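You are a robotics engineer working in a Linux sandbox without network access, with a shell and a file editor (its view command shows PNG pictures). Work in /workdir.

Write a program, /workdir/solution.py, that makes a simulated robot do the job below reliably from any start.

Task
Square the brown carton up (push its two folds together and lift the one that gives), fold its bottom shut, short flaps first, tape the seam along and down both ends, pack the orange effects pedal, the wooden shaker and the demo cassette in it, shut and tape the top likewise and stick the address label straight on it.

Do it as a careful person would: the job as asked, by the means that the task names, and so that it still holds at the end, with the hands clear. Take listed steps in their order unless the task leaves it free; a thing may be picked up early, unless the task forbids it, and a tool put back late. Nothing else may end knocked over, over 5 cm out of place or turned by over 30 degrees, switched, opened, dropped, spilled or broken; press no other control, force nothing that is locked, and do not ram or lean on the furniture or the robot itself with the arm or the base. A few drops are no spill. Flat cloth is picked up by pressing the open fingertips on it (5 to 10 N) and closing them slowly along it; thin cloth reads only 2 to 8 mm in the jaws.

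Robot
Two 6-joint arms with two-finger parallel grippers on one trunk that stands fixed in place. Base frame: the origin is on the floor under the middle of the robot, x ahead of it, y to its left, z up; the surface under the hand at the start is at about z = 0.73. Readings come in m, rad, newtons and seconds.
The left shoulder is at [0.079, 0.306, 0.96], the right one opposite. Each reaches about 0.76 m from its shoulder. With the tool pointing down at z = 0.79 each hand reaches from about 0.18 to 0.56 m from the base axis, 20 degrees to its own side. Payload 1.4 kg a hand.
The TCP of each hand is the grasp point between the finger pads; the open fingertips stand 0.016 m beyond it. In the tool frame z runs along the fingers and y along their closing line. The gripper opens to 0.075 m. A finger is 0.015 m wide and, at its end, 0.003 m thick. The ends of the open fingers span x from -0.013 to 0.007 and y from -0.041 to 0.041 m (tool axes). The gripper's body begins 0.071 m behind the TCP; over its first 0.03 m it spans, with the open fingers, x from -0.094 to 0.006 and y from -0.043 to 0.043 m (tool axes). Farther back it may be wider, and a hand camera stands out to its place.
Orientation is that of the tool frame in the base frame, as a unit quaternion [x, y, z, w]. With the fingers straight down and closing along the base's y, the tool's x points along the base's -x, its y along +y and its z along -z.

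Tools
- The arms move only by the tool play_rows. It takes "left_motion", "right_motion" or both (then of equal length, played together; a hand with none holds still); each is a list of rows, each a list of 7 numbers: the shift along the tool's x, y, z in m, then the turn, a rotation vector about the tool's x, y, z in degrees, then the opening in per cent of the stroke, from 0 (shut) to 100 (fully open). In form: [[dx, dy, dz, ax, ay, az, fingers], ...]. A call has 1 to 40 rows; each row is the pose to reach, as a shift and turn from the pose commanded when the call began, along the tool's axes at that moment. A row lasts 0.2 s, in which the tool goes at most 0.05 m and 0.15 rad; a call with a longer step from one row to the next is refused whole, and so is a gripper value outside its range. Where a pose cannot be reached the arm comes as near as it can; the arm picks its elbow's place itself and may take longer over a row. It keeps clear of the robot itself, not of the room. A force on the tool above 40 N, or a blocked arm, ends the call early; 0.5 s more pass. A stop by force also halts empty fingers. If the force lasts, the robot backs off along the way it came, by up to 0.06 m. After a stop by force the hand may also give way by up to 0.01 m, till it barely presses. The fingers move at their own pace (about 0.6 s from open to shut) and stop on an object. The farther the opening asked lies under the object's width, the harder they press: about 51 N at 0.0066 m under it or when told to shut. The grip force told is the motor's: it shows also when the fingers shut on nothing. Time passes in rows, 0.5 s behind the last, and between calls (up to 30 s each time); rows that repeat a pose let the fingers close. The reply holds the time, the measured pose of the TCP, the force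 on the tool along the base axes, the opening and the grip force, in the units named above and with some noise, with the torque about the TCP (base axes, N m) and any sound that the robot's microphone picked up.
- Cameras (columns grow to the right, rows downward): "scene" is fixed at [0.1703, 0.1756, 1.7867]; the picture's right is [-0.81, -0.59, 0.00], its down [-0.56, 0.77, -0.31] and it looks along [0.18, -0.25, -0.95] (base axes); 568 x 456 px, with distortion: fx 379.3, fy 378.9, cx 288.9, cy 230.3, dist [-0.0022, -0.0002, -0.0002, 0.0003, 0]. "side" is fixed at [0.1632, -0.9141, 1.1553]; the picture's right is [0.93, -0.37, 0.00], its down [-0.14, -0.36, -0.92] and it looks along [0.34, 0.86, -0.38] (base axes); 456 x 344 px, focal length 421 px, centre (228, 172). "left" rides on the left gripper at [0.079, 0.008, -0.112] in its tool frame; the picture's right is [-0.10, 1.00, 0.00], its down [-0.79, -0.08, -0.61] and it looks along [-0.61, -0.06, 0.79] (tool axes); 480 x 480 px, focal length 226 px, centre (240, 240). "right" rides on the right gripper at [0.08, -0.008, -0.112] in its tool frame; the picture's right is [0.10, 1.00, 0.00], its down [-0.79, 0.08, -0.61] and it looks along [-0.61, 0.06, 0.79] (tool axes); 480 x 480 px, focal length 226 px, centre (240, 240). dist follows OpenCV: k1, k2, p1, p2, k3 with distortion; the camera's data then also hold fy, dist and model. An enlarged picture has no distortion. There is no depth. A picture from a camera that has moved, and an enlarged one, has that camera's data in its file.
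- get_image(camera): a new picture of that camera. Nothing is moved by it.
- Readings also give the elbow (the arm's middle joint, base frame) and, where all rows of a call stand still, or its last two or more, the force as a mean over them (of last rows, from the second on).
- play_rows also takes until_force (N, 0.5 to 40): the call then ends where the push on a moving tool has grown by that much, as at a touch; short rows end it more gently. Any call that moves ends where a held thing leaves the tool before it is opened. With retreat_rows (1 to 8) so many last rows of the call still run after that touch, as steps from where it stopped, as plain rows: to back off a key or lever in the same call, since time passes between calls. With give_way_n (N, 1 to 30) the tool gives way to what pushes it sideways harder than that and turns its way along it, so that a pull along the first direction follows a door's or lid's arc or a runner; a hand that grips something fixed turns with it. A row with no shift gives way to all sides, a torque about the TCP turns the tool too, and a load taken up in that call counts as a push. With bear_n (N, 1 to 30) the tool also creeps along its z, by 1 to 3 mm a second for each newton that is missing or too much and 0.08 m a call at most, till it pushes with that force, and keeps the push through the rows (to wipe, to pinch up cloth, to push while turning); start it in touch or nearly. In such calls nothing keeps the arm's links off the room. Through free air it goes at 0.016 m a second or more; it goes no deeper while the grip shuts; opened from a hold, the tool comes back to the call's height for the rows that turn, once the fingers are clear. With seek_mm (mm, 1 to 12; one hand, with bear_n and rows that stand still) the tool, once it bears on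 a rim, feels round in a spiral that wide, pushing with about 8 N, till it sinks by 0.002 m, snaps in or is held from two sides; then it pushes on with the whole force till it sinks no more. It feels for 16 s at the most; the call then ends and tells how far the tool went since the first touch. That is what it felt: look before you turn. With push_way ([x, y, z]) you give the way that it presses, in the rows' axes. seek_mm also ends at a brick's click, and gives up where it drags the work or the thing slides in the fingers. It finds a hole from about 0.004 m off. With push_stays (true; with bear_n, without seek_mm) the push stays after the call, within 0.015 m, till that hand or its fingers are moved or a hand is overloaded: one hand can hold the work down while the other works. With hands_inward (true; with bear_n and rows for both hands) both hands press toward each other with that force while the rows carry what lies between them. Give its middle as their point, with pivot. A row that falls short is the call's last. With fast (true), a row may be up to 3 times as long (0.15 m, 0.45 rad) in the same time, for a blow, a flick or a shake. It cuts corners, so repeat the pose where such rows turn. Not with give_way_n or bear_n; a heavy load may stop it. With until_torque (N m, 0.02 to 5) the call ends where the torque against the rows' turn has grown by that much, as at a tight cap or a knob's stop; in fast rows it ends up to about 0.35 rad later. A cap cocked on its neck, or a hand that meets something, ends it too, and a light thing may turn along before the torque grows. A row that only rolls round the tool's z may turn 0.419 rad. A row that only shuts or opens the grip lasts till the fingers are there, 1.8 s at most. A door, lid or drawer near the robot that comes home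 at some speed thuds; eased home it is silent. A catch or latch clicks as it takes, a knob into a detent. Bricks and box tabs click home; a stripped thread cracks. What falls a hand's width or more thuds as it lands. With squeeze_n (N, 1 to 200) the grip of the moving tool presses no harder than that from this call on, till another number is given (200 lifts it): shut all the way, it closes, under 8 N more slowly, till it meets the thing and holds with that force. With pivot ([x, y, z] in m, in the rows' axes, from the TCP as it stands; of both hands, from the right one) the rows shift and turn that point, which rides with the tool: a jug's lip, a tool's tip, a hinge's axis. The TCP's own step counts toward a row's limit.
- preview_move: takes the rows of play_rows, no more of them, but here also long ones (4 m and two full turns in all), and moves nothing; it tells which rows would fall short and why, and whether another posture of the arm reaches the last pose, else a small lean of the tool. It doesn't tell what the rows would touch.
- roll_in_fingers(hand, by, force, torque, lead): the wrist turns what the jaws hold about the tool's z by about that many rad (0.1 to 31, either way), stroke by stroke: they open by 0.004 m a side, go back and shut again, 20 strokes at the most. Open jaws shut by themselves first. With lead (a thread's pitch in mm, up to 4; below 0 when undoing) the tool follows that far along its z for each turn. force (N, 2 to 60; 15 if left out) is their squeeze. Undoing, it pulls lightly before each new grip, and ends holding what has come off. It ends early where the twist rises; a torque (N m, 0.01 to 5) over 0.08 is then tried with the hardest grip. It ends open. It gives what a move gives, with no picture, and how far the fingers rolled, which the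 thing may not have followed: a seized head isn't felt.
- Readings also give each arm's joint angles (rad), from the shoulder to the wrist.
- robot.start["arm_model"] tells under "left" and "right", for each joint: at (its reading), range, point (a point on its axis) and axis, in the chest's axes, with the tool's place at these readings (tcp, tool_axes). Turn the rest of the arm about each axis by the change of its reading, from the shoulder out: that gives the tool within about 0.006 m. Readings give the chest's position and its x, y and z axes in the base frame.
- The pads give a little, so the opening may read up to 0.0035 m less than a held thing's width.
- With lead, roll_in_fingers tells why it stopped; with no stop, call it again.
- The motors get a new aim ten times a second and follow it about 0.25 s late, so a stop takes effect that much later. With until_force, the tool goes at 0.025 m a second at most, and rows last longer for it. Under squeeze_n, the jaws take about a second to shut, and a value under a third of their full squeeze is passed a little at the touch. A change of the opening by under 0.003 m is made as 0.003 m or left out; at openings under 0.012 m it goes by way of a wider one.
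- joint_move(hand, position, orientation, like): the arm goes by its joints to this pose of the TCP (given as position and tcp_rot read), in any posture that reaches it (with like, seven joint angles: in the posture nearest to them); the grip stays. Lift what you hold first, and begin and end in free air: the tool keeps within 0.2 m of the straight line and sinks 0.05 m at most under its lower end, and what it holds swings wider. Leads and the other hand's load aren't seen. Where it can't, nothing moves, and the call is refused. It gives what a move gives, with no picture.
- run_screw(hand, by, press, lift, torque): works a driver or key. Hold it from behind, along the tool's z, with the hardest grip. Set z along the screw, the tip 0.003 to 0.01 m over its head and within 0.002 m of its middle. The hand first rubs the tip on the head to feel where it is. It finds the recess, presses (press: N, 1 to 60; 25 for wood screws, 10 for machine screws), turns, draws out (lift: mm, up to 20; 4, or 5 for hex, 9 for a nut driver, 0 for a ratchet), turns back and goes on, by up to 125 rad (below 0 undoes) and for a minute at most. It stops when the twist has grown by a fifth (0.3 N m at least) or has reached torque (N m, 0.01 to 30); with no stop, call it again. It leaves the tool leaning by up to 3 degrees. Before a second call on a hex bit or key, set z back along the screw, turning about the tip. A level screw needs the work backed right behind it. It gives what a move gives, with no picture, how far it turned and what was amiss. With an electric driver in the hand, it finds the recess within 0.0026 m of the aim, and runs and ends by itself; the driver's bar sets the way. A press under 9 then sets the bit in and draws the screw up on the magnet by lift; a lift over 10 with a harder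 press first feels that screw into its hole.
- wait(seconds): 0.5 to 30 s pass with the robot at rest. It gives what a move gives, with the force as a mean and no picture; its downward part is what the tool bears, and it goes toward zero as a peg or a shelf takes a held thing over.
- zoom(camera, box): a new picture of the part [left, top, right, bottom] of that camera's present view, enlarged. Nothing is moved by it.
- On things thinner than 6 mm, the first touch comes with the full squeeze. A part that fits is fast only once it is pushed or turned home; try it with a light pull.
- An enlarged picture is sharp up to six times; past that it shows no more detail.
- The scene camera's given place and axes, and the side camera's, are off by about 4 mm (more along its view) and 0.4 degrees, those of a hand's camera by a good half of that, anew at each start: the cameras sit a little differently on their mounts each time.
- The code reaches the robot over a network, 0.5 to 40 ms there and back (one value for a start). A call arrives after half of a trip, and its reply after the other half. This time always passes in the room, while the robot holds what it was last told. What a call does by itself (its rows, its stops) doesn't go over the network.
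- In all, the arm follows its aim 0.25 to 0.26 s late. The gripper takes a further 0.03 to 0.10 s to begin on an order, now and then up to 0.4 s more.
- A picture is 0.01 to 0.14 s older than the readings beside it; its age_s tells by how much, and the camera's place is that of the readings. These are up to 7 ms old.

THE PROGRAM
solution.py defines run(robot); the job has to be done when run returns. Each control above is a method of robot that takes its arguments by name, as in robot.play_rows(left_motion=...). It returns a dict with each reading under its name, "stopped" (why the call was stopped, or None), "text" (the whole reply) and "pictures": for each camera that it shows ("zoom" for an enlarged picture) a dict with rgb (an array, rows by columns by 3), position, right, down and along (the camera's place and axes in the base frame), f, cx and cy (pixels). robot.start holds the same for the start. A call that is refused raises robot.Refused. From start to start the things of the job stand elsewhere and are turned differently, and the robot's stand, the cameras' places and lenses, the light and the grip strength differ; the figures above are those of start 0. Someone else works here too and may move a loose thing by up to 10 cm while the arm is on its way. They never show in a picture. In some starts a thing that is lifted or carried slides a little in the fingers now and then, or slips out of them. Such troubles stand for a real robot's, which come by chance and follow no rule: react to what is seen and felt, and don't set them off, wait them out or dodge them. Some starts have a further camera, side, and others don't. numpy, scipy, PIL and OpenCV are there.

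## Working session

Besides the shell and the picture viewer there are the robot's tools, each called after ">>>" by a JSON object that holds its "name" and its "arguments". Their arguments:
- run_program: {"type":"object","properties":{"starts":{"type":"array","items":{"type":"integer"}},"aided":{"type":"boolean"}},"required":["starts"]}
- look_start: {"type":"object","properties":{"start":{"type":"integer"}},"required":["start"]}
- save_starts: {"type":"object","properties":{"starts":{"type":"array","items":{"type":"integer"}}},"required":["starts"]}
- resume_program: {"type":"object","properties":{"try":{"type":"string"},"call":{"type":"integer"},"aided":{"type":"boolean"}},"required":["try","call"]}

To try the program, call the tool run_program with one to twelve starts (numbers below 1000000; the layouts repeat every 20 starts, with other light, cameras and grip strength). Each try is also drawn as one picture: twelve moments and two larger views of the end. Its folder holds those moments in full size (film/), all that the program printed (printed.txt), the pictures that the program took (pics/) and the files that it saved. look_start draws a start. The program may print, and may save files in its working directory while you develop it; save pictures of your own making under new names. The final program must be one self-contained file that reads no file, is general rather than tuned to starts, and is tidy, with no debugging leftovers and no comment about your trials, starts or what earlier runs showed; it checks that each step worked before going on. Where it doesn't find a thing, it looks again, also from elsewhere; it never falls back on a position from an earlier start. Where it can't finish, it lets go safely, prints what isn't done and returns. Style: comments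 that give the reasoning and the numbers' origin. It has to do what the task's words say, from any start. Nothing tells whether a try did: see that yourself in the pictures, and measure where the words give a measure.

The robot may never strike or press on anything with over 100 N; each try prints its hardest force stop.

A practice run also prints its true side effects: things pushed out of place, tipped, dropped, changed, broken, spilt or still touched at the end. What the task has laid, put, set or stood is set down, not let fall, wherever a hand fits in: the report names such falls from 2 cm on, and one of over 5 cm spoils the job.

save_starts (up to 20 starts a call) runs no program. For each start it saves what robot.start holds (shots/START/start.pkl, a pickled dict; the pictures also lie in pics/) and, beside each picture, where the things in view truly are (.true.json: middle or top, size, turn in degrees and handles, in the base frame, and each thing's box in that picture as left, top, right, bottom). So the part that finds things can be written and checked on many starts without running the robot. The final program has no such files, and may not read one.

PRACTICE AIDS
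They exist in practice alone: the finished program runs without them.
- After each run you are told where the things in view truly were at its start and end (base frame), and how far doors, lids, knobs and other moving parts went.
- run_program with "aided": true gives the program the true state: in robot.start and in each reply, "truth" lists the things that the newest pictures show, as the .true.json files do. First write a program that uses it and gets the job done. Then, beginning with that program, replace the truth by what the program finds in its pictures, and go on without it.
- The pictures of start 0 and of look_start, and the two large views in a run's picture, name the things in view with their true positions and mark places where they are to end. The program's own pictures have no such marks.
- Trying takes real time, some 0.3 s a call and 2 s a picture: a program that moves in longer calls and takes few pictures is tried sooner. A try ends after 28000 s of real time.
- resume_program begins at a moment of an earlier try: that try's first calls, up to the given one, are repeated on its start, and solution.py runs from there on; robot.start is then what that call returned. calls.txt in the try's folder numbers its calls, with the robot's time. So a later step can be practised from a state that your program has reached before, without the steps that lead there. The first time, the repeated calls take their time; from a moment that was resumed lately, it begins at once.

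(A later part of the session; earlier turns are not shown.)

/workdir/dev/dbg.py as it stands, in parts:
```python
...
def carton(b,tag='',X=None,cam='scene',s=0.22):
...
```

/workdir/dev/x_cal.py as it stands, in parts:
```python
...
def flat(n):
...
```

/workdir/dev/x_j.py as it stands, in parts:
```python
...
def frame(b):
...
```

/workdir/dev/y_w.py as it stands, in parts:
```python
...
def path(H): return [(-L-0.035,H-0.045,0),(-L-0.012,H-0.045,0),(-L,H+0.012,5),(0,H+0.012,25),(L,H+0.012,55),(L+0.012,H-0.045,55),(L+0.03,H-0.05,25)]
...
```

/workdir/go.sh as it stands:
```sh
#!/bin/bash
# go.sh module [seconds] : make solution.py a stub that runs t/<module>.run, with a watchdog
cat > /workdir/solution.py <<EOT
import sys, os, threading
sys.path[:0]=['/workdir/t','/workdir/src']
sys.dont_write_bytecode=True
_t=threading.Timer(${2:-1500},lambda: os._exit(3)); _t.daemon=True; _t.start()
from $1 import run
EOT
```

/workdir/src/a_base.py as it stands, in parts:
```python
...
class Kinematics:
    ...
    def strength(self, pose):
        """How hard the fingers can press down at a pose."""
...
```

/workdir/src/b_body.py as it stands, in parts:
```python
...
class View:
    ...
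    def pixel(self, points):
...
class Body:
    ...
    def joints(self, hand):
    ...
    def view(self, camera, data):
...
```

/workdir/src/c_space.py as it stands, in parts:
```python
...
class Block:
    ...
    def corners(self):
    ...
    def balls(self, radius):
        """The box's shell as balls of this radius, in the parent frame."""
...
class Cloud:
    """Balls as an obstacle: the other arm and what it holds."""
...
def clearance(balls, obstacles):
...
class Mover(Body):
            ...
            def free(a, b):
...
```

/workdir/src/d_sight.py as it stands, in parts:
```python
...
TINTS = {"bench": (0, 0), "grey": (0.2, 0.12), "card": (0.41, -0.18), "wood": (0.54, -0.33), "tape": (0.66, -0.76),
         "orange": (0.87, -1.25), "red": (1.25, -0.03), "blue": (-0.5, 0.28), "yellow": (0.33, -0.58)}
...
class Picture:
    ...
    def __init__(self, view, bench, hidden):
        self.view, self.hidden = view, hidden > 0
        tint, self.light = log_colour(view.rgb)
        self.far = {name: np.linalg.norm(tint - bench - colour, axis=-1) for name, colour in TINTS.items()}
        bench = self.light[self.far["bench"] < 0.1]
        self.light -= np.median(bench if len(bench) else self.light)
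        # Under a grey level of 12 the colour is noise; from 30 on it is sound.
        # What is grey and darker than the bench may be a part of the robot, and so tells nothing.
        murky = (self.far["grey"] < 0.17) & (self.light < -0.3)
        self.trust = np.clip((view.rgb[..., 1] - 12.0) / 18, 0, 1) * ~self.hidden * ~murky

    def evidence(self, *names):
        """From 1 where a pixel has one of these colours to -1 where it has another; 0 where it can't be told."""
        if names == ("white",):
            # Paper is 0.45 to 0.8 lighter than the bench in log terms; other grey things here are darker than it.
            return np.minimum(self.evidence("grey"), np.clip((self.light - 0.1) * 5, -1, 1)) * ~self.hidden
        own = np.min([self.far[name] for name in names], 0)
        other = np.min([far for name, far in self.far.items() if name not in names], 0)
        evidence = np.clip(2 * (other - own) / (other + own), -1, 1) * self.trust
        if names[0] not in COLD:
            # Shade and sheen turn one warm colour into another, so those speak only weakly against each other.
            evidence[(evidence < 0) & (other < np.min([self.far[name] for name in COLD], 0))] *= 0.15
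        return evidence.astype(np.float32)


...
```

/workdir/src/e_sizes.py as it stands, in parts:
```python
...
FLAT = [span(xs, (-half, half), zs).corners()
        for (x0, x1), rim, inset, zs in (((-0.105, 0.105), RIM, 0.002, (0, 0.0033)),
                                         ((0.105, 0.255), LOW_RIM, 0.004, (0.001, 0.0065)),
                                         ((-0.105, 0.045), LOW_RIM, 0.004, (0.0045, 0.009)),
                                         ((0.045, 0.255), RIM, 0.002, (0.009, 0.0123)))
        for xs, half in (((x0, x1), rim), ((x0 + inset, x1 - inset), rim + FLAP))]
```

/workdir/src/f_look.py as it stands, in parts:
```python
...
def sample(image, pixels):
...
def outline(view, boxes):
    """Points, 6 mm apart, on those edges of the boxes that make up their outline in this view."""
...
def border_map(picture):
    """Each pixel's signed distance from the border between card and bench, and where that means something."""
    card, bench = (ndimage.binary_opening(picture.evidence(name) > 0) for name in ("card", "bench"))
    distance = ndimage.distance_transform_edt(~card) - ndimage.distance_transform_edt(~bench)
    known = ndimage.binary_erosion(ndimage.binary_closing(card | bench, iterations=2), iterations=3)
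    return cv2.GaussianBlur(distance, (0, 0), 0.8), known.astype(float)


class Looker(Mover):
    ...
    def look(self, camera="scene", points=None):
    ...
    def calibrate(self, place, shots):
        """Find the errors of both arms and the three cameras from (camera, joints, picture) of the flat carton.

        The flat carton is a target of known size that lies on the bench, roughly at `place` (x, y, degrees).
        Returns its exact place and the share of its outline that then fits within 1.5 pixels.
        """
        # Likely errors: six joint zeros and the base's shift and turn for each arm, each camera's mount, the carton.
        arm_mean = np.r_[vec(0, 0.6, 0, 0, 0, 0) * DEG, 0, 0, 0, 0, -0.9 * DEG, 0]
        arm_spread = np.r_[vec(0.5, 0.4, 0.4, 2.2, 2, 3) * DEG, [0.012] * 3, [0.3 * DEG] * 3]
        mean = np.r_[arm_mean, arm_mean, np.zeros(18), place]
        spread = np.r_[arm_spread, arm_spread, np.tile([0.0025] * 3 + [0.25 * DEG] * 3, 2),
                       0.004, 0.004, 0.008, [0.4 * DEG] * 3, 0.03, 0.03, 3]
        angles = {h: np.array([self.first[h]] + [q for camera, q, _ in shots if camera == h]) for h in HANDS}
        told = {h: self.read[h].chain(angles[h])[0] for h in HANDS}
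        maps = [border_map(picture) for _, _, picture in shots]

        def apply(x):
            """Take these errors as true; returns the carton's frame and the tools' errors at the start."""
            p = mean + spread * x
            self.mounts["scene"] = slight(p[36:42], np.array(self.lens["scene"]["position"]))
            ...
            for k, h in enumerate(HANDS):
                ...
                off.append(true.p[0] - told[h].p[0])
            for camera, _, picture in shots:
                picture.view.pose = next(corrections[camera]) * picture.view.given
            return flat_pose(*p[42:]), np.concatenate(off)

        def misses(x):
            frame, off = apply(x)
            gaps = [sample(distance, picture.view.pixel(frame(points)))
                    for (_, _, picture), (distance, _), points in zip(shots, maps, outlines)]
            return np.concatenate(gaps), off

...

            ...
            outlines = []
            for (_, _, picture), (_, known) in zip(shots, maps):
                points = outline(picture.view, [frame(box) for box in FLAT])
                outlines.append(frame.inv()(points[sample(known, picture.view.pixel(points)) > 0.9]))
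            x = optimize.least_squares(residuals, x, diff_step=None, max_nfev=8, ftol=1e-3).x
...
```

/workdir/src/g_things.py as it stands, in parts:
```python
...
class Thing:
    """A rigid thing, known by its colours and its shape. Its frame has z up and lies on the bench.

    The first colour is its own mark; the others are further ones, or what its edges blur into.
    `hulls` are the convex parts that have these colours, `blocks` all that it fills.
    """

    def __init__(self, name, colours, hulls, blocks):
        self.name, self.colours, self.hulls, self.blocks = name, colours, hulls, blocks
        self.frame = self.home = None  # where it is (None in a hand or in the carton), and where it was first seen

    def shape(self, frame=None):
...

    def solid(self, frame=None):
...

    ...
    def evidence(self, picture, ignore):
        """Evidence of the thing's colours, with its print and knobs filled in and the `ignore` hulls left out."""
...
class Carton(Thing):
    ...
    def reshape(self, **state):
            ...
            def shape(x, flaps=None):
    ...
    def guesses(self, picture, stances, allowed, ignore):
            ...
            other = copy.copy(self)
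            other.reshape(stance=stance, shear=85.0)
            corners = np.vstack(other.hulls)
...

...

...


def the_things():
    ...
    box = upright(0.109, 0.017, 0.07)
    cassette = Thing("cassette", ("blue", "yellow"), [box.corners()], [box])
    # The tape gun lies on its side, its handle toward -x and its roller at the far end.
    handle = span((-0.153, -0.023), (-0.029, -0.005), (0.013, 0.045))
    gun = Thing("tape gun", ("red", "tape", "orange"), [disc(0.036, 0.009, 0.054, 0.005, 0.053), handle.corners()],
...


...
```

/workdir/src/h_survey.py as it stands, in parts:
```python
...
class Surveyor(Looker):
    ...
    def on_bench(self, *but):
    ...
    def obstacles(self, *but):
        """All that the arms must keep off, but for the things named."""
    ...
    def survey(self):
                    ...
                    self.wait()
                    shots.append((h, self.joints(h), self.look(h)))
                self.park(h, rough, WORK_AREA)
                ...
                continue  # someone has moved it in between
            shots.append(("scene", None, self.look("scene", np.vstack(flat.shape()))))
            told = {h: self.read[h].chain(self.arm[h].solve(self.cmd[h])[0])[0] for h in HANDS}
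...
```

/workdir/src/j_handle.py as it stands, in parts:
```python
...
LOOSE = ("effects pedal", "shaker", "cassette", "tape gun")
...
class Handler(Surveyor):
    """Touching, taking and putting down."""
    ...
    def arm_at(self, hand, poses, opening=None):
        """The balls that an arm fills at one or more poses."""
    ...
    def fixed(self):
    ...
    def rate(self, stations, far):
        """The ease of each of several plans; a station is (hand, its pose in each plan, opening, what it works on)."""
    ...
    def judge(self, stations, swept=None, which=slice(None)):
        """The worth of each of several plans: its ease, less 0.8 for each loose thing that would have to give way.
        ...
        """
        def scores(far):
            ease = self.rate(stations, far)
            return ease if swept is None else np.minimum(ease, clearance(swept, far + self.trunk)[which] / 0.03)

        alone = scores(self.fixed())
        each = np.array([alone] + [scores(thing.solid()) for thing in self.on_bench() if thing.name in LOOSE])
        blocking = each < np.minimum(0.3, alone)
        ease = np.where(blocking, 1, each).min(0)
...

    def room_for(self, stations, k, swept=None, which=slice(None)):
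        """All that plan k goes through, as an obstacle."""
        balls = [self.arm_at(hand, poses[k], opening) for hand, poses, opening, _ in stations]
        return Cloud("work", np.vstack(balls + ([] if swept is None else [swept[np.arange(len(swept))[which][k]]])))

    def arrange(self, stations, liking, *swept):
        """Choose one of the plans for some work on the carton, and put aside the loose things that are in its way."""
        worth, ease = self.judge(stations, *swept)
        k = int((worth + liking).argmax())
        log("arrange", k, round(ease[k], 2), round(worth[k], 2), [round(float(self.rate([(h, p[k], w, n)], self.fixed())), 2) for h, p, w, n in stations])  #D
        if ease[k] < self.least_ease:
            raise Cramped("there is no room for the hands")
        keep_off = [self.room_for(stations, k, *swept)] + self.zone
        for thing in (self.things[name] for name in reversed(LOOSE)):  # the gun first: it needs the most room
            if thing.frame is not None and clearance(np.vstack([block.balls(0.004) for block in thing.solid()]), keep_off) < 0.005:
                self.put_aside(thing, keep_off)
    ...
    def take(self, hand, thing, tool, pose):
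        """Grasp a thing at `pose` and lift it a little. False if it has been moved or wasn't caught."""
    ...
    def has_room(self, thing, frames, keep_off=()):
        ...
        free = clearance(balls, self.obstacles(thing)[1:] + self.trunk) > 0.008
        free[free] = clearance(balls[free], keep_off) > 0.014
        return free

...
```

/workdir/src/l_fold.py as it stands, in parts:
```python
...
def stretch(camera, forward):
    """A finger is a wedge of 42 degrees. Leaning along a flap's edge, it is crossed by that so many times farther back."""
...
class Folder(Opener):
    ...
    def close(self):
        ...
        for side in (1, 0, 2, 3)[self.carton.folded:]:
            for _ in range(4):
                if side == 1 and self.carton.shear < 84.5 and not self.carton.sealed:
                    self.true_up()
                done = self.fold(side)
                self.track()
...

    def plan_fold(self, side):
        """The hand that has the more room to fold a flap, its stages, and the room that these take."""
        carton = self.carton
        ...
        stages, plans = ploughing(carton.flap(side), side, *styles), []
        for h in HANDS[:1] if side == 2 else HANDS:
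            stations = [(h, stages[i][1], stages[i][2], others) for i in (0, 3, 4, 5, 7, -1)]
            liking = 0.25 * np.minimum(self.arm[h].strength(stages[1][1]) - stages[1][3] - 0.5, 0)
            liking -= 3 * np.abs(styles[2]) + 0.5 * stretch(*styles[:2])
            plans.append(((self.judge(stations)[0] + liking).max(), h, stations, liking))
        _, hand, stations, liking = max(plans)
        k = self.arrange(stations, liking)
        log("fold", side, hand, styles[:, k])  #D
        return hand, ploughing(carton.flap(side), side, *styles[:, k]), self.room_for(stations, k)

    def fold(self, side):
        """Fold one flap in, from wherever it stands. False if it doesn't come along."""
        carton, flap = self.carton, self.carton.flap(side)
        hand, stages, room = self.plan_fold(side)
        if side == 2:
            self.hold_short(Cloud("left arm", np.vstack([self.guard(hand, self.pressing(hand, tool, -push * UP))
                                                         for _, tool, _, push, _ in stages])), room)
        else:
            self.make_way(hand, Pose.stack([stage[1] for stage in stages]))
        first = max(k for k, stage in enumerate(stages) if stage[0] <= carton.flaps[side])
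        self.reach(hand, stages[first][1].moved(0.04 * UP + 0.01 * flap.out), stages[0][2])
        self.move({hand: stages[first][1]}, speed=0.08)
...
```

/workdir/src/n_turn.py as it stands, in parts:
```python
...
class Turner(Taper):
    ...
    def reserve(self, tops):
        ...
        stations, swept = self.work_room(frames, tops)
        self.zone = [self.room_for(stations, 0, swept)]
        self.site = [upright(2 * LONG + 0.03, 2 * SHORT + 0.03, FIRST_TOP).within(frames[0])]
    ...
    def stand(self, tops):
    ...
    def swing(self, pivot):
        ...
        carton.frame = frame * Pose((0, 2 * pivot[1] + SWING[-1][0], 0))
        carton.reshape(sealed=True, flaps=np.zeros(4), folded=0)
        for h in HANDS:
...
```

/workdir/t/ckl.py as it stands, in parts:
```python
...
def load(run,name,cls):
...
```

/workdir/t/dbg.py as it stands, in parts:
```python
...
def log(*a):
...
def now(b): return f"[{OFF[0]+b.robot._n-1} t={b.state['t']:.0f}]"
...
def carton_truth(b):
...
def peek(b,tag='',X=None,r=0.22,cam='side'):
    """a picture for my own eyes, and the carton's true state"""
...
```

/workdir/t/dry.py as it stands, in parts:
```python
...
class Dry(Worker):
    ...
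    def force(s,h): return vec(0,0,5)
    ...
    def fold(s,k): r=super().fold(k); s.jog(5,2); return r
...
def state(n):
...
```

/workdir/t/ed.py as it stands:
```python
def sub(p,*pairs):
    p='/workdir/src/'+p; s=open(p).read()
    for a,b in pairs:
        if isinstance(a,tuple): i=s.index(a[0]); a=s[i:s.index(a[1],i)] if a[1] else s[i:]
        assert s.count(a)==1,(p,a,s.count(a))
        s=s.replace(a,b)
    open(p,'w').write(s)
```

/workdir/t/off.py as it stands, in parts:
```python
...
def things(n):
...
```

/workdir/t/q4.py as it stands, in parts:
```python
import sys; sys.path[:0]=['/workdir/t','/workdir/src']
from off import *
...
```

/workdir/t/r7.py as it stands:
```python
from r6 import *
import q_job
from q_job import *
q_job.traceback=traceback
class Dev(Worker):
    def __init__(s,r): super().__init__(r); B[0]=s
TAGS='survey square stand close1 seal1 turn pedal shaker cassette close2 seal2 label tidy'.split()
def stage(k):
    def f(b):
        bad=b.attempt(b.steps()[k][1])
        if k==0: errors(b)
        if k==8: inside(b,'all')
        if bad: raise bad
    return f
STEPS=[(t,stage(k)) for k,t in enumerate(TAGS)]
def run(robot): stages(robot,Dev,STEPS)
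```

```bash
cd /workdir; cat t/dbg.py | head -120
```

```text
import pickle, os, json, glob, types, traceback, time
from h_survey import *
from PIL import Image
np.set_printoptions(precision=4,suppress=True,linewidth=200)
_log=None
def log(*a):
    global _log
    if _log is None: _log=open('log.txt','a')
    print(*a,file=_log); _log.flush()
import builtins; builtins.log=log
OFF=[0]; TRUTH={}; SHOTS=[]
def now(b): return f"[{OFF[0]+b.robot._n-1} t={b.state['t']:.0f}]"
def st(b,h,tag=''):
    P=b.pose(h); e=P.p-b.cmd[h].p
    log(now(b),f"{tag} {h}: tip",np.round(P(0,0,TIP)*1000).astype(int),'lag',np.round(e*1000).astype(int),'F',b.force(h),'w',b.width(h))
def carton_truth(b):
    T=b.state.get('truth') or []
    c=[t for t in T if t['name']=='brown carton']
    sh=lambda n:''.join(w[0] for w in n.split()[2:])
    A={sh(t['name']):t['now'] for t in T if 'now' in t and 'carton' in t['name']}
    th=A.get('lw',A.get('rw',180-A.get('bw',999)))
    return f'th={th:.0f} '+' '.join(f"{k}={A[k]:.0f}" for k in sorted(A,key=lambda k:k[::-1]) if k[-1]=='f' and abs(A[k])>1.5)+' '+' '.join(f"{t['centre']} {t['yaw']:.0f} {t['tilt']}" for t in c)
builtins.st=st; builtins.now=now; builtins.carton_truth=carton_truth
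def peek(b,tag='',X=None,r=0.22,cam='side'):
    """a picture for my own eyes, and the carton's true state"""
    P=b.robot.start.get('pictures',{}) if not hasattr(b,'allcams') else b.allcams
    if cam not in P: cam='scene'
    X=b.things['carton'].middle() if X is None else X
    v=View(P[cam]); u=v.pixel(X); k=r*v.f[0]/v.pose.inv()(X)[2]
    try:
        r=b.call('zoom',camera=cam,box=np.clip([u[0]-k,u[1]-k*.8,u[0]+k,u[1]+k*.8],0,np.r_[v.size,v.size]).tolist())
        n=OFF[0]+b.robot._n-1; save(f'pk{n:03d}',r['pictures']['zoom']['rgb']); open('peeks.txt','a').write(f'{n:03d} {tag}\n')
    except b.robot.Refused as e: log('zoom refused')
    log(now(b),'peek',tag,carton_truth(b))
builtins.peek=peek
_call=Body.call
def _spy(self,name,**a):
    r=_call(self,name,**a)
    for t in r.get('truth') or []: TRUTH[t['name']]=t
    if r.get('stopped'): log(now(self),"  !!",r['stopped'][:110])
    if name=='play_rows' and not r.get('stopped') and re.search('short|near as|clear of',r['text']): log(now(self),'  !!',[l[:200] for l in r['text'].split('\n') if re.search('short|near as|clear of',l)])
    H=[l for l in r.get('text','').split('\n') if 'sound' in l or 'microphone' in l]
    if H: log(now(self),'  !! heard:',H)
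    return r
Body.call=_spy
_dev=Looker.develop
def _develop(self,camera,data):
    p=_dev(self,camera,data); self.last=p; return p
Looker.develop=_develop
def keep(name,obj): pickle.dump(obj,open(name+'.pkl','wb'))
def drawn(view,hulls,im=None,col=(255,0,255)):
    im=view.rgb.copy() if im is None else im
    for h in hulls: cv2.polylines(im,[cv2.convexHull((view.pixel(h).clip(-5e3,5e3)*16).round().astype(np.int32))],True,col,1,cv2.LINE_AA,4)
    return im
def save(name,rgb): Image.fromarray(np.ascontiguousarray(rgb)).save(name+'.png')
NAMES={'effects pedal':('orange effects pedal',90),'shaker':('wooden shaker',90),'cassette':('demo cassette',0),'label':('address label',90),'tape gun':('tape gun',0)}
def errors(b):
    out=[]
    for k,(v,o) in NAMES.items():
        t=b.things[k]; x=[t for n,t in TRUTH.items() if v in n and 'centre' in t]
        if x and t.frame is not None: out.append(f"{k[:3]} {np.round((t.frame.p[:2]-x[0]['centre'][:2])*1000)} {wrap(bearing(t.frame.R[:,0])-x[0]['yaw']-o,180):.1f}")
    log('errors',*out)
def key(state): return '%.2f_%.4f_%.4f'%(state['t'],sum(state['left_position']),sum(state['right_position']))
def stages(robot,cls,steps):
    """steps: list of (name, function(b))"""
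    done=None
    if robot.start['t']>0:
        num=lambda k: np.array([float(x) for x in k.split('_')])
        far=lambda f: np.abs((num(os.path.basename(f)[:-4])-num(key(robot.start)))*(1,300,300)).sum()
        f=min(glob.glob('/workdir/ck/*.pkl'),key=far); log('resume',f,key(robot.start))
        d,start,done,OFF[0]=pickle.load(open(f,'rb'))
        b=cls(types.SimpleNamespace(start=start)); b.__dict__.update(d); b.robot=robot
        b.state.update({k:v for k,v in robot.start.items() if k!='pictures'})
    else:
        start=dict(robot.start); b=cls(robot); b.allcams=start['pictures']
    names=[n for n,_ in steps]
    for name,s in steps[names.index(done)+1 if done else 0:]:
        t0=time.time()
        try: s(b)
        except Exception:
            log(traceback.format_exc()[-600:]); peek(b,'failed') if b.things['carton'].frame is not None else 0; return
        b.wait(0.5); n=OFF[0]+robot._n-1
        pickle.dump(({k:v for k,v in b.__dict__.items() if k not in('robot','last')},start,name,n),open(f'/workdir/ck/{key(b.state)}.pkl','wb'))
        os.symlink(f'/workdir/ck/{key(b.state)}.pkl',f'ck_{name}.pkl') if 0 else open('marks.txt','a').write(f'{name} {n} {key(b.state)}\n')
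        log(f'MARK {name} call {n} t={b.state["t"]:.0f} real {time.time()-t0:.0f}')
builtins.save=save; builtins.keep=keep
```

```bash
cd /workdir; cat > /tmp/e.py <<'E'
import sys; sys.path.insert(0,'/workdir/t')
from ed import sub
sub('d_sight.py',
 ("self.far = {name: np.linalg.norm(tint - bench - colour, axis=-1) for name, colour in TINTS.items()}",
  "self.far = {name: np.linalg.norm(tint - np.float32(bench + colour), axis=-1) for name, colour in TINTS.items()}"),
 ("""        if names == ("white",):
            # Paper is 0.45 to 0.8 lighter than the bench in log terms; other grey things here are darker than it.
            return np.minimum(self.evidence("grey"), np.clip((self.light - 0.1) * 5, -1, 1)) * ~self.hidden
""","""        if names[-1] == "white":
            # Paper is 0.45 to 0.8 lighter than the bench in log terms; other grey things here are darker than it.
            white = np.minimum(self.evidence("grey"), np.clip((self.light - 0.1) * 5, -1, 1)) * ~self.hidden
            return np.where(white > 0, white, self.evidence(*names[:-1])) if names[:-1] else white
"""))
sub('f_look.py',
 ('''    """Each pixel's signed distance from the border between card and bench, and where that means something."""''',
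  '''    """The view, each pixel's signed distance from the border between card and bench, and where that means something."""'''),
 ("    return cv2.GaussianBlur(distance, (0, 0), 0.8), known.astype(float)","    return picture.view, cv2.GaussianBlur(distance, (0, 0), 0.8), known.astype(np.float32)"),
 ("from (camera, joints, picture) of the flat carton","from (camera, joints, *border_map) of the flat carton"),
 ("[q for camera, q, _ in shots if camera == h]","[q for camera, q, *_ in shots if camera == h]"),
 ("        maps = [border_map(picture) for _, _, picture in shots]\n",""),
 ("""            for camera, _, picture in shots:
                picture.view.pose = next(corrections[camera]) * picture.view.given""","""            for camera, _, view, *_ in shots:
                view.pose = next(corrections[camera]) * view.given"""),
 ("""            gaps = [sample(distance, picture.view.pixel(frame(points)))
                    for (_, _, picture), (distance, _), points in zip(shots, maps, outlines)]""",
  """            gaps = [sample(distance, view.pixel(frame(points))) for (*_, view, distance, _), points in zip(shots, outlines)]"""),
 ("""            for (_, _, picture), (_, known) in zip(shots, maps):
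                points = outline(picture.view, [frame(box) for box in FLAT])
                outlines.append(frame.inv()(points[sample(known, picture.view.pixel(points)) > 0.9]))""",
  """            for *_, view, _, known in shots:
                points = outline(view, [frame(box) for box in FLAT])
                outlines.append(frame.inv()(points[sample(known, view.pixel(points)) > 0.9]))"""))
sub('h_survey.py',
 ("shots.append((h, self.joints(h), self.look(h)))","shots.append((h, self.joints(h), *border_map(self.look(h))))"),
 ("""shots.append(("scene", None, self.look("scene", np.vstack(flat.shape()))))""","""shots.append(("scene", None, *border_map(self.look("scene", np.vstack(flat.shape())))))"""))
sub('g_things.py',
 ("other.reshape(stance=stance, shear=85.0)","other.reshape(stance=stance, shear=self.shear if self.sealed else 85.0)"))
sub('n_turn.py',
 ("carton.reshape(sealed=True, flaps=np.zeros(4), folded=0)","carton.reshape(sealed=True, shear=89.0, flaps=np.zeros(4), folded=0)  # the shut flaps have squared it"))
E
python3 /tmp/e.py; sed -i "s|real {time.time()-t0:.0f}')|real {time.time()-t0:.0f} MB {__import__(\"resource\").getrusage(0).ru_maxrss>>10}')|" t/dbg.py; grep -n "MB" t/dbg.py; for r in runs/09[257]*; do grep -h "track" $r/log.txt 2>/dev/null | awk '/true th=[0-9]/{for(i=1;i<=NF;i++) if($i~/^th=/) t=$i} END{printf "%s ", t}'; done; grep -h "^\[.*peek swing" runs/09*/log.txt | cut -c1-130; grep -h "^\[.*peek down" runs/09*/log.txt | cut -c1-130
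```

```text
85:        log(f'MARK {name} call {n} t={b.state["t"]:.0f} real {time.time()-t0:.0f} MB {__import__("resource").getrusage(0).ru_maxrss>>10}')
th=2 th=89 th=89 th=89 th=90 th=90 th=78  th=91    th=89 th=96 th=2  th=90  th=87 th=89 th=2 th=90    th=90 th=90 [328 t=579] peek swing [-106.  -27.  100.] [-6. -1.  1.] [110. -25.  89.] [ 5.  0. -0.] th=89 bbf=90 fbf=90 lbf=95 rbf=90 [0.377, 
[341 t=616] peek swing [-106.  -26.   94.] [-6. -0. -0.] [110. -26.  88.] [ 6.  0. -1.] th=89 bbf=90 fbf=90 lbf=94 rbf=90 [0.336, 
[359 t=641] peek swing [-108.  -24.   93.] [-5. -1.  0.] [111. -25.  89.] [ 6. -1. -1.] th=89 bbf=90 fbf=90 lbf=93 rbf=90 [0.398, 
[337 t=608] peek swing [-108.  -25.   94.] [-6.  0. -0.] [114. -26.  89.] [ 6. -1. -0.] th=89 bbf=90 fbf=90 lbf=98 rbf=90 [0.375, 
[324 t=585] peek swing [-109.  -23.   87.] [-7.  0. -0.] [110. -26.  88.] [ 6.  1. -1.] th=89 bbf=90 fbf=90 lbf=94 rbf=90 [0.34, -
[322 t=579] peek swing [-109.  -26.   91.] [-6.  0.  1.] [109. -26.  88.] [ 6. -1. -1.] th=90 bbf=90 fbf=90 lbf=94 rbf=90 [0.331, 
[321 t=711] peek swing [-104.  -24.   97.] [-9. -1.  1.] [113. -24.  87.] [ 8. -0. -1.] th=89 bbf=90 fbf=90 lbf=97 rbf=90 [0.379, 
[324 t=676] peek swing [-111.  -25.   91.] [-8. -1.  1.] [109. -26.  87.] [ 7. -1. -1.] th=90 bbf=90 fbf=90 lbf=96 rbf=90 [0.332, 
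[315 t=617] peek swing [-109.  -26.   92.] [-7.  0.  0.] [109. -27.  90.] [ 7. -0. -1.] th=88 bbf=90 fbf=90 lbf=94 rbf=90 [0.376, 
[367 t=733] peek swing [-108.  -23.   90.] [-7. -0.  1.] [108. -27.  90.] [ 6.  0. -0.] th=89 bbf=90 fbf=90 lbf=96 rbf=90 [0.371, 
[403 t=746] peek swing [-107.  -25.   96.] [-7. -0.  0.] [106. -27.  87.] [7. 0. 0.] th=90 bbf=90 fbf=90 lbf=96 rbf=90 [0.358, -0.
[324 t=682] peek swing [-107.  -24.   96.] [-9.  1.  1.] [114. -25.  88.] [ 9. -1. -1.] th=90 bbf=90 fbf=90 lbf=96 rbf=90 [0.354, 
[316 t=630] peek swing [-108.  -24.   94.] [-7. -0.  0.] [110. -26.  88.] [ 6. -0. -1.] th=90 bbf=90 fbf=90 lbf=95 rbf=90 [0.336, 
[332 t=588] peek down th=90 bbf=90 fbf=90 lbf=92 rbf=90 [0.458, -0.191, 0.798] -52 95
[345 t=626] peek down th=89 fbf=90 lbf=91 rbf=90 ltf=37 [0.396, -0.231, 0.782] -61 90
[363 t=650] peek down th=89 fbf=90 lbf=90 rbf=90 ltf=47 [0.459, -0.115, 0.782] -56 90
[341 t=618] peek down th=89 fbf=90 lbf=95 rbf=90 [0.442, -0.193, 0.782] -53 90
[328 t=595] peek down th=89 bbf=90 fbf=90 lbf=92 rbf=90 [0.399, -0.203, 0.885] -62 180
[326 t=589] peek down th=90 bbf=90 fbf=90 lbf=91 rbf=90 [0.428, -0.223, 0.885] -62 144
[325 t=722] peek down th=89 fbf=90 lbf=94 rbf=90 [0.499, -0.189, 0.782] -61 90
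[328 t=687] peek down th=90 fbf=90 lbf=93 rbf=90 [0.46, -0.212, 0.782] -65 90
[319 t=628] peek down th=88 bbf=90 fbf=90 rbf=90 ftf=2 ltf=3 [0.501, -0.123, 0.886] -77 179
[371 t=744] peek down th=89 bbf=90 fbf=90 lbf=93 rbf=90 [0.485, -0.183, 0.786] -60 90
[407 t=758] peek down th=90 bbf=90 lbf=93 rbf=90 ltf=37 rtf=2 [0.494, -0.173, 0.782] -58 90
[328 t=693] peek down th=90 fbf=90 lbf=93 rbf=90 [0.483, -0.192, 0.782] -65 90
[320 t=642] peek down th=90 fbf=90 lbf=92 rbf=90 ltf=44 rtf=2 [0.451, -0.206, 0.782] -70 90
```

```bash
cd /workdir; cat > /tmp/e.py <<'E'
import sys; sys.path.insert(0,'/workdir/t')
from ed import sub
sub('l_fold.py',
 ("""            for _ in range(4):
                if side == 1 and self.carton.shear""","""            tried = []
            for _ in range(4):
                if side == 1 and self.carton.shear"""),
 ("done = self.fold(side)","done = self.fold(side, tried)"),
 ('''    def plan_fold(self, side):
        """The hand that has the more room to fold a flap, its stages, and the room that these take."""''',
  '''    def plan_fold(self, side, tried):
        """The hand that has the more room to fold a flap, its stages, and the room that these take.

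        A style (camera's side, lean along the flap, place on it) that is like one of those `tried` is avoided.
        """'''),
 ("""        for h in HANDS[:1] if side == 2 else HANDS:""","""        # The leaning finger crosses the flap's edge up to 22 mm above its tip, which must not be too near the corner.
        crossing = np.abs(styles[2] - 0.022 * np.tan(styles[1] * DEG))
        fancy = -3 * np.abs(styles[2]) - 0.5 * stretch(*styles[:2]) - 40 * np.maximum(crossing - 0.09, 0)
        fancy -= 0.4 * sum((np.abs(styles.T - style) < (1, 15, 0.01)).all(1) for style in tried)
        for h in HANDS[:1] if side == 2 else HANDS:"""),
 ("""            liking = 0.25 * np.minimum(self.arm[h].strength(stages[1][1]) - stages[1][3] - 0.5, 0)
            liking -= 3 * np.abs(styles[2]) + 0.5 * stretch(*styles[:2])
""","""            liking = fancy + 0.25 * np.minimum(self.arm[h].strength(stages[1][1]) - stages[1][3] - 0.5, 0)
"""),
 ("""        log("fold", side, hand, styles[:, k])  #D
""","""        log("fold", side, hand, styles[:, k])  #D
        tried.append(styles[:, k])
"""),
 ("    def fold(self, side):","    def fold(self, side, tried):"),
 ("self.plan_fold(side)\n","self.plan_fold(side, tried)\n"),
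 ("""        first = max(k for k, stage in enumerate(stages) if stage[0] <= carton.flaps[side])
""","""        rest = carton.flaps[side]
        first = max(k for k, stage in enumerate(stages) if stage[0] <= rest)
        # A flap that has been bent before is springy up to where it was, and takes the full push only from there on.
        stages = [(angle, tool, opening, push * (np.clip((angle - rest) / (8 + 0.69 * rest), 0.25, 1) if rest else 1), at)
                  for angle, tool, opening, push, at in stages]
"""))
E
python3 /tmp/e.py; grep -n "plan_fold\|\.fold(" t/*.py src/*.py | head; cat t/dry.py | head -80
```

```text
t/dry.py:45:    def fold(s,k): r=super().fold(k); s.jog(5,2); return r
t/f2.py:5:    def f(b): log('done',b.fold(s)); b.track()
t/p7.py:8:        w,h,S,stn,l=b.plan_fold(side,(90,90,other,other)); W,E=b.judge(stn); k=(W+l).argmax()
t/r3.py:11:    for s in (1,0): b.fold(s); b.track()
t/r3.py:13:    for s in (2,3): log("done",b.fold(s)); b.track()
src/l_fold.py:65:                done = self.fold(side, tried)
src/l_fold.py:73:    def plan_fold(self, side, tried):
src/l_fold.py:104:        hand, stages, room = self.plan_fold(side, tried)
"""Planning-only run: python3 dry.py layout[:seed] ...   (V=1 for the whole log)"""
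import os
os.environ['OPENBLAS_NUM_THREADS']=os.environ['OMP_NUM_THREADS']='1'
from ckl import *
import traceback, copy, resource
import q_job
from q_job import *
q_job.traceback=traceback
V=int(os.environ.get('V',0))
OUT=[]
def P(f): x=place_of(f); return f'({x[0]*1000:.0f},{x[1]*1000:.0f},{x[2]:.0f})'
def lg(*a):
    if V>1 or V and a[0] in('arrange','places','fold','spread','stand','anchor','holder','stow','label','swing'): print('    ',*a)
    if a[0]=='shift': OUT.append(f'{a[1][-6:]}:{a[2][0]}{a[3]}->({a[5][0]*1000:.0f},{a[5][1]*1000:.0f},{a[5][2]:.0f})')
    if a[0]=='TROUBLE': OUT.append('TROUBLE:'+a[1].strip().split('\n')[-1][-40:])
    if a[0]=='uncover': OUT.append(f'uncover{a[1]}/{a[2]}/{a[3]}')
    if a[0]=='spread': OUT.append(f'spread{a[4]},{a[5]},{a[6]}')
    if a[0]=='drag': OUT.append(f'drag->({a[2][0]*1000:.0f},{a[2][1]*1000:.0f},{a[2][2]:.0f})')
    if a[0]=='arrange' and a[2]<0.2: OUT.append(f'[{sys._getframe(2).f_code.co_name} {a[2]}]')
    if a[0]=='anchor' and a[1][0]<0.1: OUT.append(f'[anchor {a[1][0]}]')
    if a[0]=='holder' and a[1]<0.2: OUT.append(f'[holder {a[1]}]')
    if a[0]=='stow' and a[4]<0.2: OUT.append(f'[stow {a[4]}]')
builtins.log=lg; builtins.carton_truth=lambda b:''
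_push=Kinematics.pushing
class Dry(Worker):
    def move(s,paths,**o):
        paths={h:[getattr(p,'true',p) for p in (v if isinstance(v,(list,tuple)) else [v])] for h,v in paths.items()}
        return super().move(paths,**o)
    def force(s,h): return vec(0,0,5)
    def land(s,h,p): s.move({h:p}); return 0.0
    def allowed(s,p): return True
    def taped(s): s.tape_look=vec(2,0); return True
    def seam_contrast(s): return np.zeros((5,2))
    def labelled(s): return True
    def look(s,*a): return types.SimpleNamespace(view=types.SimpleNamespace(rgb=0))
    def hold_shut(s,top):
        try: super().hold_shut(top)
        except Failed as e:
            if 'held shut' not in str(e): raise
    def on_feeder(s): return False
    def jog(s,mm,deg):
        c=s.carton; c.frame=c.frame*Pose(np.r_[s.noise.normal(size=2)*mm/1000*s.nz,0],turn(UP,s.noise.normal()*deg*s.nz))
    def spread(s,q): super().spread(q); s.jog(8,3)
    def stand_up(s,*a): super().stand_up(*a); s.jog(8,3)
    def fold(s,k): r=super().fold(k); s.jog(5,2); return r
    def tape(s): super().tape(); s.jog(8,3)
    def swing(s,p):
        super().swing(p); s.jog(8,2)
        if s.lie: s.carton.frame*=Pose((0,-0.11,0)); s.carton.reshape(stance='lying')
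def pushing(self,pose,*loads):
    c=_push(self,pose,*loads); c.true=pose; return c
Kinematics.pushing=pushing
def state(n):
    run,ground,things=pickle.load(open(f'/workdir/st/{n}.pkl','rb'))
    b=load(run,'survey',Dry); b.ground,b.things,b.carton=ground,things,things['carton']; return b
def why(b,hand,pose,opening,near):
    arm=b.arm[hand]; q,m=arm.solve(pose); balls=arm_balls(arm,q,b.carried(hand,opening))
    r={f"{o.name}.{i}:":float(clearance(balls,[o])/0.03) for i,o in enumerate(b.fixed()+b.trunk)}; r['core']=float(b.body_gap(hand,q)/0.03)
    r[f'joint{np.minimum(q-arm.low,arm.high-q).argmin()}']=float(m/0.35); r['near']=float(b.ease(hand,pose,[],[BENCH_TOP]+near,opening))+1e-6
    k=min(r,key=r.get); return f'{hand[0]}:{k}{r[k]:.2f}'
_arr=Handler.arrange
def arr(s,stations,liking,*sw):
    worth,ease=s.judge(stations,*sw); k=int((worth+liking).argmax())
    if ease[k]<0.15: OUT.append('{'+' '.join(why(s,h,p[k],w,n) for h,p,w,n in stations)+('' if not sw else ' swept '+str(min((round(float(clearance(sw[0][sw[1][k] if sw[1:] else k],[o]))/0.03,2),o.name) for o in s.fixed()+s.trunk)))+'}')
    return _arr(s,stations,liking,*sw)
Handler.arrange=arr
_tv=Mover.travel
def tv(s,hand,goal,obstacles,speed=0.24):
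    try: return _tv(s,hand,goal,obstacles,speed)
    except Failed:
        for p in (s.cmd[hand],goal):
            q,m=s.arm[hand].solve(p); B=arm_balls(s.arm[hand],q,s.carried(hand))
            r=sorted((round(1000*float(clearance(B,[o]))),o.name) for o in list(obstacles)+s.trunk+[s.other(hand)])
            OUT.append(f'<{np.round(q,1)} m{m:.2f} {r[:2]} core {1000*s.body_gap(hand,q):.0f}>')
        raise
Mover.travel=tv
TAGS='survey square stand close1 seal1 turn pedal shaker cassette close2 seal2 label tidy'.split()
def dry(n,seed=0,upto=None):
    b=state(n)
    if b is None: return
```

```bash
cd /workdir; cat t/ckl.py; cat > t/p17.py <<'E'
from dry import *
b=load('097_start9','square',Dry); b.nz=0; b.noise=np.random.default_rng(0)
_a=Handler.arrange
def arr(s,stations,liking,*sw):
    worth,ease=s.judge(stations,*sw); k=int((worth+liking).argmax())
    S=sw[0][sw[1][k]]; c=s.things['cassette']
    print('gap',clearance(S,c.solid()), [round(float(clearance(p,c.solid())),3) for p in np.split(S,4)])
    raise SystemExit
Handler.arrange=arr
b.stand((FIRST_TOP,SECOND_TOP))
E
cd t; python3 p17.py
```

```text
from off import *
import builtins, types
builtins.save=builtins.keep=lambda *a:None; builtins.log=print; builtins.peek=lambda *a,**k:None; builtins.now=lambda b:''
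def load(run,name,cls):
    d=sorted(glob.glob(f'/workdir/runs/{run}*'))[0]
    k=[l.split() for l in open(d+'/marks.txt') if l.split()[0]==name][-1][2]
    d,start,_,_=pickle.load(open(f'/workdir/ck/{k}.pkl','rb'))
    b=cls(types.SimpleNamespace(start=start)); b.__dict__.update(d)
    def play(rows,options):
        for h in rows[-1]: b.cmd[h],b.grip[h]=rows[-1][h]
        setq(b,{h:b.arm[h].solve(b.cmd[h])[0] for h in HANDS})
        for h in HANDS: b.state[h+'_grip_width']=b.grip[h] if h not in b.held else 0.022
        m=min(b.arm[h].solve(Pose.stack([r[h][0] for r in rows]))[1].min() for h in rows[0])
        if m<0: print('   !! out of reach',list(rows[0]),round(m,2))
    b.play=play; b.wait=lambda *a:None; b.track=lambda *a:None; b.confirm=lambda *a:True; b.find=lambda *a:None
    return b
def pic(b,run,name,cam='scene'):
    import json; from PIL import Image
    d=sorted(glob.glob(f'/workdir/runs/{run}*'))[0]; j=json.load(open(f'{d}/pics/{name}.json')); j['rgb']=np.array(Image.open(f'{d}/pics/{name}.png').convert('RGB'))
    return b.develop(cam,j)
gap 0.03217815248384725 [0.05, 0.048, 0.032, 0.039]
```

```bash
cd /workdir; cat > /tmp/e.py <<'E'
import sys; sys.path.insert(0,'/workdir/t')
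from ed import sub
sub('g_things.py',
 ('''    `hulls` are the convex parts that have these colours, `blocks` all that it fills.
    """
''','''    `hulls` are the convex parts that have these colours, `blocks` all that it fills.
    """

    berth = 0.0  # the further room that it needs from the moving carton
'''),
 ("""    cassette = Thing("cassette", ("blue", "yellow"), [box.corners()], [box])
""","""    cassette = Thing("cassette", ("blue", "yellow"), [box.corners()], [box])
    cassette.berth = 0.03  # it stands on edge and falls at a touch, and a sliding carton strays by that much
"""))
sub('j_handle.py',
 ("""        def scores(far):
            ease = self.rate(stations, far)
            return ease if swept is None else np.minimum(ease, clearance(swept, far + self.trunk)[which] / 0.03)

        alone = scores(self.fixed())
        each = np.array([alone] + [scores(thing.solid()) for thing in self.on_bench() if thing.name in LOOSE])
""","""        def scores(far, berth=0.0):
            ease = self.rate(stations, far)
            return ease if swept is None else np.minimum(ease, (clearance(swept, far)[which] - berth) / 0.03)

        alone = scores(self.fixed() + self.trunk)
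        each = np.array([alone] + [scores(thing.solid(), thing.berth) for thing in self.on_bench() if thing.name in LOOSE])
"""),
 (("    def room_for(self","    def arrange("),'''    def room_for(self, stations, k, swept=None, which=slice(None)):
        """All that plan k goes through, as obstacles."""
        room = [Cloud("arms", np.vstack([self.arm_at(hand, poses[k], opening) for hand, poses, opening, _ in stations]))]
        return room if swept is None else room + [Cloud("swept", swept[np.arange(len(swept))[which][k]])]

    @staticmethod
    def gap_to(keep_off, thing, balls):
        """The gap between a thing, given as balls, and the room that some work needs."""
        return np.min([clearance(balls, [room]) - thing.berth * (room.name == "swept") for room in keep_off], 0)

'''),
 ("keep_off = [self.room_for(stations, k, *swept)] + self.zone","keep_off = self.room_for(stations, k, *swept) + self.zone"),
 ("clearance(np.vstack([block.balls(0.004) for block in thing.solid()]), keep_off) < 0.005","self.gap_to(keep_off, thing, np.vstack([block.balls(0.004) for block in thing.solid()])) < 0.005"),
 ("        free[free] = clearance(balls[free], keep_off) > 0.014\n","        if keep_off:\n            free[free] = self.gap_to(keep_off, thing, balls[free]) > 0.014\n"))
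sub('n_turn.py',("self.zone = [self.room_for(stations, 0, swept)]","self.zone = self.room_for(stations, 0, swept)"))
sub('l_fold.py',("for _, tool, _, push, _ in stages])), room)","for _, tool, _, push, _ in stages])), *room)"))
E
python3 /tmp/e.py; sed -i 's/def fold(s,k): r=super().fold(k)/def fold(s,k,t): r=super().fold(k,t)/' t/dry.py; grep -n "room_for\|self.zone" src/*.py; cd t; time timeout 550 python3 dry.py 9 3 0 2 4 6 7 8
```

```text
src/j_handle.py:73:        self.zone, self.site = [], []  # the room that the work on the carton will need, and the carton standing there
src/j_handle.py:161:    def room_for(self, stations, k, swept=None, which=slice(None)):
src/j_handle.py:178:        keep_off = self.room_for(stations, k, *swept) + self.zone
src/j_handle.py:313:                frames = self.free_places(thing, self.zone if thing.name == "tape gun" else [])
src/l_fold.py:99:        return hand, ploughing(carton.flap(side), side, *styles[:, k]), self.room_for(stations, k)
src/n_turn.py:55:        self.zone = self.room_for(stations, 0, swept)
src/o_pack.py:40:        self.zone, self.site = [], []
3:0 ok 67s 162MB |square pe gun:r4.24->(540,-560,30) spread0.06,0.0,0 |stand @(440,-220,-58) |turn @(429,-225,-58) |shaker shaker:r3.04->(420,20,-45) |tidy pe gun:r2.85->(468,-513,13)
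9:0 ok 75s 162MB |square spread0.09,0.0,-12 |stand @(400,-240,-62) |seal1 pe gun:r3.97->(420,-580,30) |turn drag->(400,-220,-62) @(400,-220,-62) |pedal  pedal:r1.92->(540,-380,75) |cassette uncover3.49/2.55/1.0 drag->(340,-280,-60) |close2 drag->(440,-200,-54) |tidy pe gun:r3.0->(425,-571,9)
0:0 ok 62s 187MB |square pe gun:r2.53->(580,-600,0) spread0.06,-0.04,0 |stand @(420,-220,-58) |seal1 pe gun:r3.55->(500,-540,45) |turn @(409,-225,-58) |tidy pe gun:r2.89->(508,-523,7)
   !! out of reach ['left'] -0.16
2:0 ok 85s 181MB |square pe gun:r2.67->(560,-520,-15)  pedal:l3.0->(280,220,60) spread0.09,0.04,0 |stand @(420,-240,-58) |close1 [arr 0.16] |seal1 pe gun:r3.48->(540,-460,45) |turn drag->(420,-200,-58) @(420,-200,-58) |shaker shaker:l3.86->(320,160,45) |cassette uncover3.54/2.55/1.0 drag->(380,-250,-60) |close2 drag->(460,-160,-46) |tidy pe gun:r2.84->(474,-451,-3)
4:0 ok 80s 166MB |square spread0.06,0.0,0 |stand @(400,-160,-62) |close1 drag->(440,-180,-54) |seal1 pe gun:r3.94->(440,-440,45) |turn drag->(420,-160,-58) @(420,-160,-58) |pedal  pedal:l3.38->(420,120,30) |shaker shaker:l3.64->(320,180,60) |cassette ssette:l1.51->(320,40,60) |tidy pe gun:r3.0->(440,-419,15)
6:0 ok 66s 132MB |square spread0.03,0.0,0 |stand @(400,-200,-62) |turn @(388,-204,-62) |cassette ssette:r2.32->(560,-360,75) |close2 drag->(440,-200,-54)
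7:0 ok 64s 179MB |square pe gun:r2.4->(560,-620,0) spread0.09,0.0,0 |stand @(420,-240,-58) |close1 [arr 0.16] |seal1 pe gun:r3.55->(500,-540,45) |turn @(409,-245,-58) |tidy pe gun:r2.86->(423,-554,-5)
8:0 ok 76s 169MB |square spread0.09,0.04,12 |stand @(400,-200,-62) |seal1 pe gun:r3.8->(380,-480,30) |turn drag->(420,-200,-58) @(420,-200,-58) |shaker shaker:l2.52->(400,40,15) |cassette uncover3.54/2.55/1.0 drag->(360,-220,-60) |close2 drag->(440,-200,-54) |tidy pe gun:r3.0->(426,-469,9)
real	5m3.552s
user	9m30.899s
sys	0m1.220s
```

```bash
cd /workdir; cat > t/r9.py <<'E'
from r7 import *
def tru(b,n): return [(t['centre'],t['yaw'],t['tilt']) for t in b.state['truth'] if t['name']==n]
class D(Dev):
    on=False
    def move(s,paths,**o):
        if not s.on or not isinstance(paths.get('right'),list) or not isinstance(paths['right'][0],Pose) or o.get('speed')!=0.08:
            r=super().move(paths,**o)
            if s.on: log(now(s),'mv',np.round(s.tip('right'),3),s.force('right'),carton_truth(s),tru(s,'demo cassette'))
            return r
        for p in paths['right']:
            super().move({'right':p},**o); peek(s,f"{np.round(s.tip('right'),3)} {s.force('right')} {tru(s,'demo cassette')}")
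def stand(b):
    b.things['cassette'].berth=0; b.on=True; b.stand((FIRST_TOP,SECOND_TOP))
def run(robot): stages(robot,D,[('square',None),('stand9',stand)])
E
sed -i 's/^        b=cls(types.SimpleNamespace(start=start)); b.__dict__.update(d); b.robot=robot/&\n        if not all(hasattr(z,"name") and z.name!="work" for z in b.zone): b.zone=[]/' t/dbg.py; ./go.sh r9 600; cat runs/097_start9/marks.txt | head -3
```

```text
survey 65 91.40_1.7524_0.6758
square 104 182.40_1.7125_0.8186
stand 119 228.60_1.8053_0.8355
```

>>> {"name": "resume_program", "arguments": {"try": "097_start9", "call": 104, "aided": true}}

```text
start 9: the program ran to its end; ended at 229 s after 27 calls; force stops 0; side effects: none; picture: runs/098_start9/film.png
truly, at the start (base frame, m): brown carton middle [0.375, -0.185, 0.732], turned -90.0 degrees; orange effects pedal middle [0.564, -0.095, 0.749], turned -102.0 degrees; brown carton inside top [0.33, -0.185, 0.808], turned -90.0 degrees; wooden shaker middle [0.364, 0.108, 0.748], turned -13.0 degrees; demo cassette middle [0.565, -0.26, 0.765], turned -88.0 degrees; address label middle [0.5, 0.055, 0.805], turned -90.0 degrees; woofer middle [0.315, 0.365, 0.759], turned -90.0 degrees; brass thumb nut middle [0.295, 0.463, 0.737], turned -90.0 degrees; brass thumb nut middle [0.35, 0.463, 0.737], turned -90.0 degrees; woofer ring middle [0.315, 0.245, 0.735], turned -90.0 degrees; plywood frame middle [0.49, 0.385, 0.742], turned 0.0 degrees; brown carton left bottom flap middle [0.29, -0.155, 0.738], turned to 0.0 degrees (shut 90.0, open 0.0); brown carton front bottom flap middle [0.286, -0.185, 0.732], turned to 0.0 degrees (shut 90.0, open 0.0); brown carton left wall middle [0.375, -0.155, 0.738], turned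 to 2.0 degrees (shut 90.0, open 0.0); brown carton back bottom flap middle [0.286, -0.335, 0.741], turned to 0.0 degrees (shut 90.0, open 0.0); brown carton back wall middle [0.375, -0.335, 0.741], turned to 178.0 degrees (shut 90.0, open 0.0)
truly, at the end (base frame, m): brown carton middle [0.313, -0.299, 0.732], turned -78.0 degrees; orange effects pedal middle [0.564, -0.095, 0.749], turned -102.0 degrees; brown carton inside top [0.27, -0.308, 0.808], turned -78.0 degrees; wooden shaker middle [0.364, 0.108, 0.748], turned -13.0 degrees; demo cassette middle [0.609, -0.255, 0.738], turned -87.0 degrees; address label middle [0.5, 0.055, 0.805], turned -90.0 degrees; brown carton back bottom flap middle [0.231, -0.34, 0.886], turned to -3.0 degrees (shut 90.0, open 0.0); brown carton back wall middle [0.318, -0.321, 0.884], turned to 98.8 degrees (shut 90.0, open 0.0); brown carton right bottom flap middle [0.254, -0.432, 0.807], turned to -0.0 degrees (shut 90.0, open 0.0); brown carton right wall middle [0.338, -0.415, 0.808], turned to 81.2 degrees (shut 90.0, open 0.0); brown carton back top flap middle [0.405, -0.303, 0.884], turned to -0.2 degrees (shut 90.0, open 0.0); woofer middle [0.315, 0.365, 0.759], turned -90.0 degrees; brass thumb nut middle [0.35, 0.463, 0.737], turned -90.0 degrees; brass thumb nut middle [0.295, 0.463, 0.737], turned -90.0 degrees; brown carton right top flap middle [0.421, -0.398, 0.807], turned to -1.3 degrees (shut 90.0, open 0.0); brown carton left bottom flap middle [0.21, -0.222, 0.808], turned to -1.3 degrees (shut 90.0, open 0.0)
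truly, parts that move: brown carton left bottom flap turns from 90 (shut) to 0 (open) degrees: 0 at the start, -2.2 to 0 on the way, -1.3 at the end; brown carton front bottom flap turns from 90 (shut) to 0 (open) degrees: 0 at the start, 0 to 0.4 on the way, 0.4 at the end; brown carton left wall turns from 90 (shut) to 0 (open) degrees: 2 at the start, 2 to 135 on the way, 81.2 at the end; brown carton back bottom flap turns from 90 (shut) to 0 (open) degrees: 0 at the start, -18.7 to 0 on the way, -3 at the end; brown carton back wall turns from 90 (shut) to 0 (open) degrees: 178 at the start, 45 to 178 on the way, 98.8 at the end; brown carton right bottom flap turns from 90 (shut) to 0 (open) degrees: -0 at the start, -0 to -0 on the way, -0 at the end; brown carton right wall turns from 90 (shut) to 0 (open) degrees: 2 at the start, 2 to 135 on the way, 81.2 at the end; brown carton left top flap turns from 90 (shut) to 0 (open) degrees: 0 at the start, 0 to 0 on the way, 0 at the end
```

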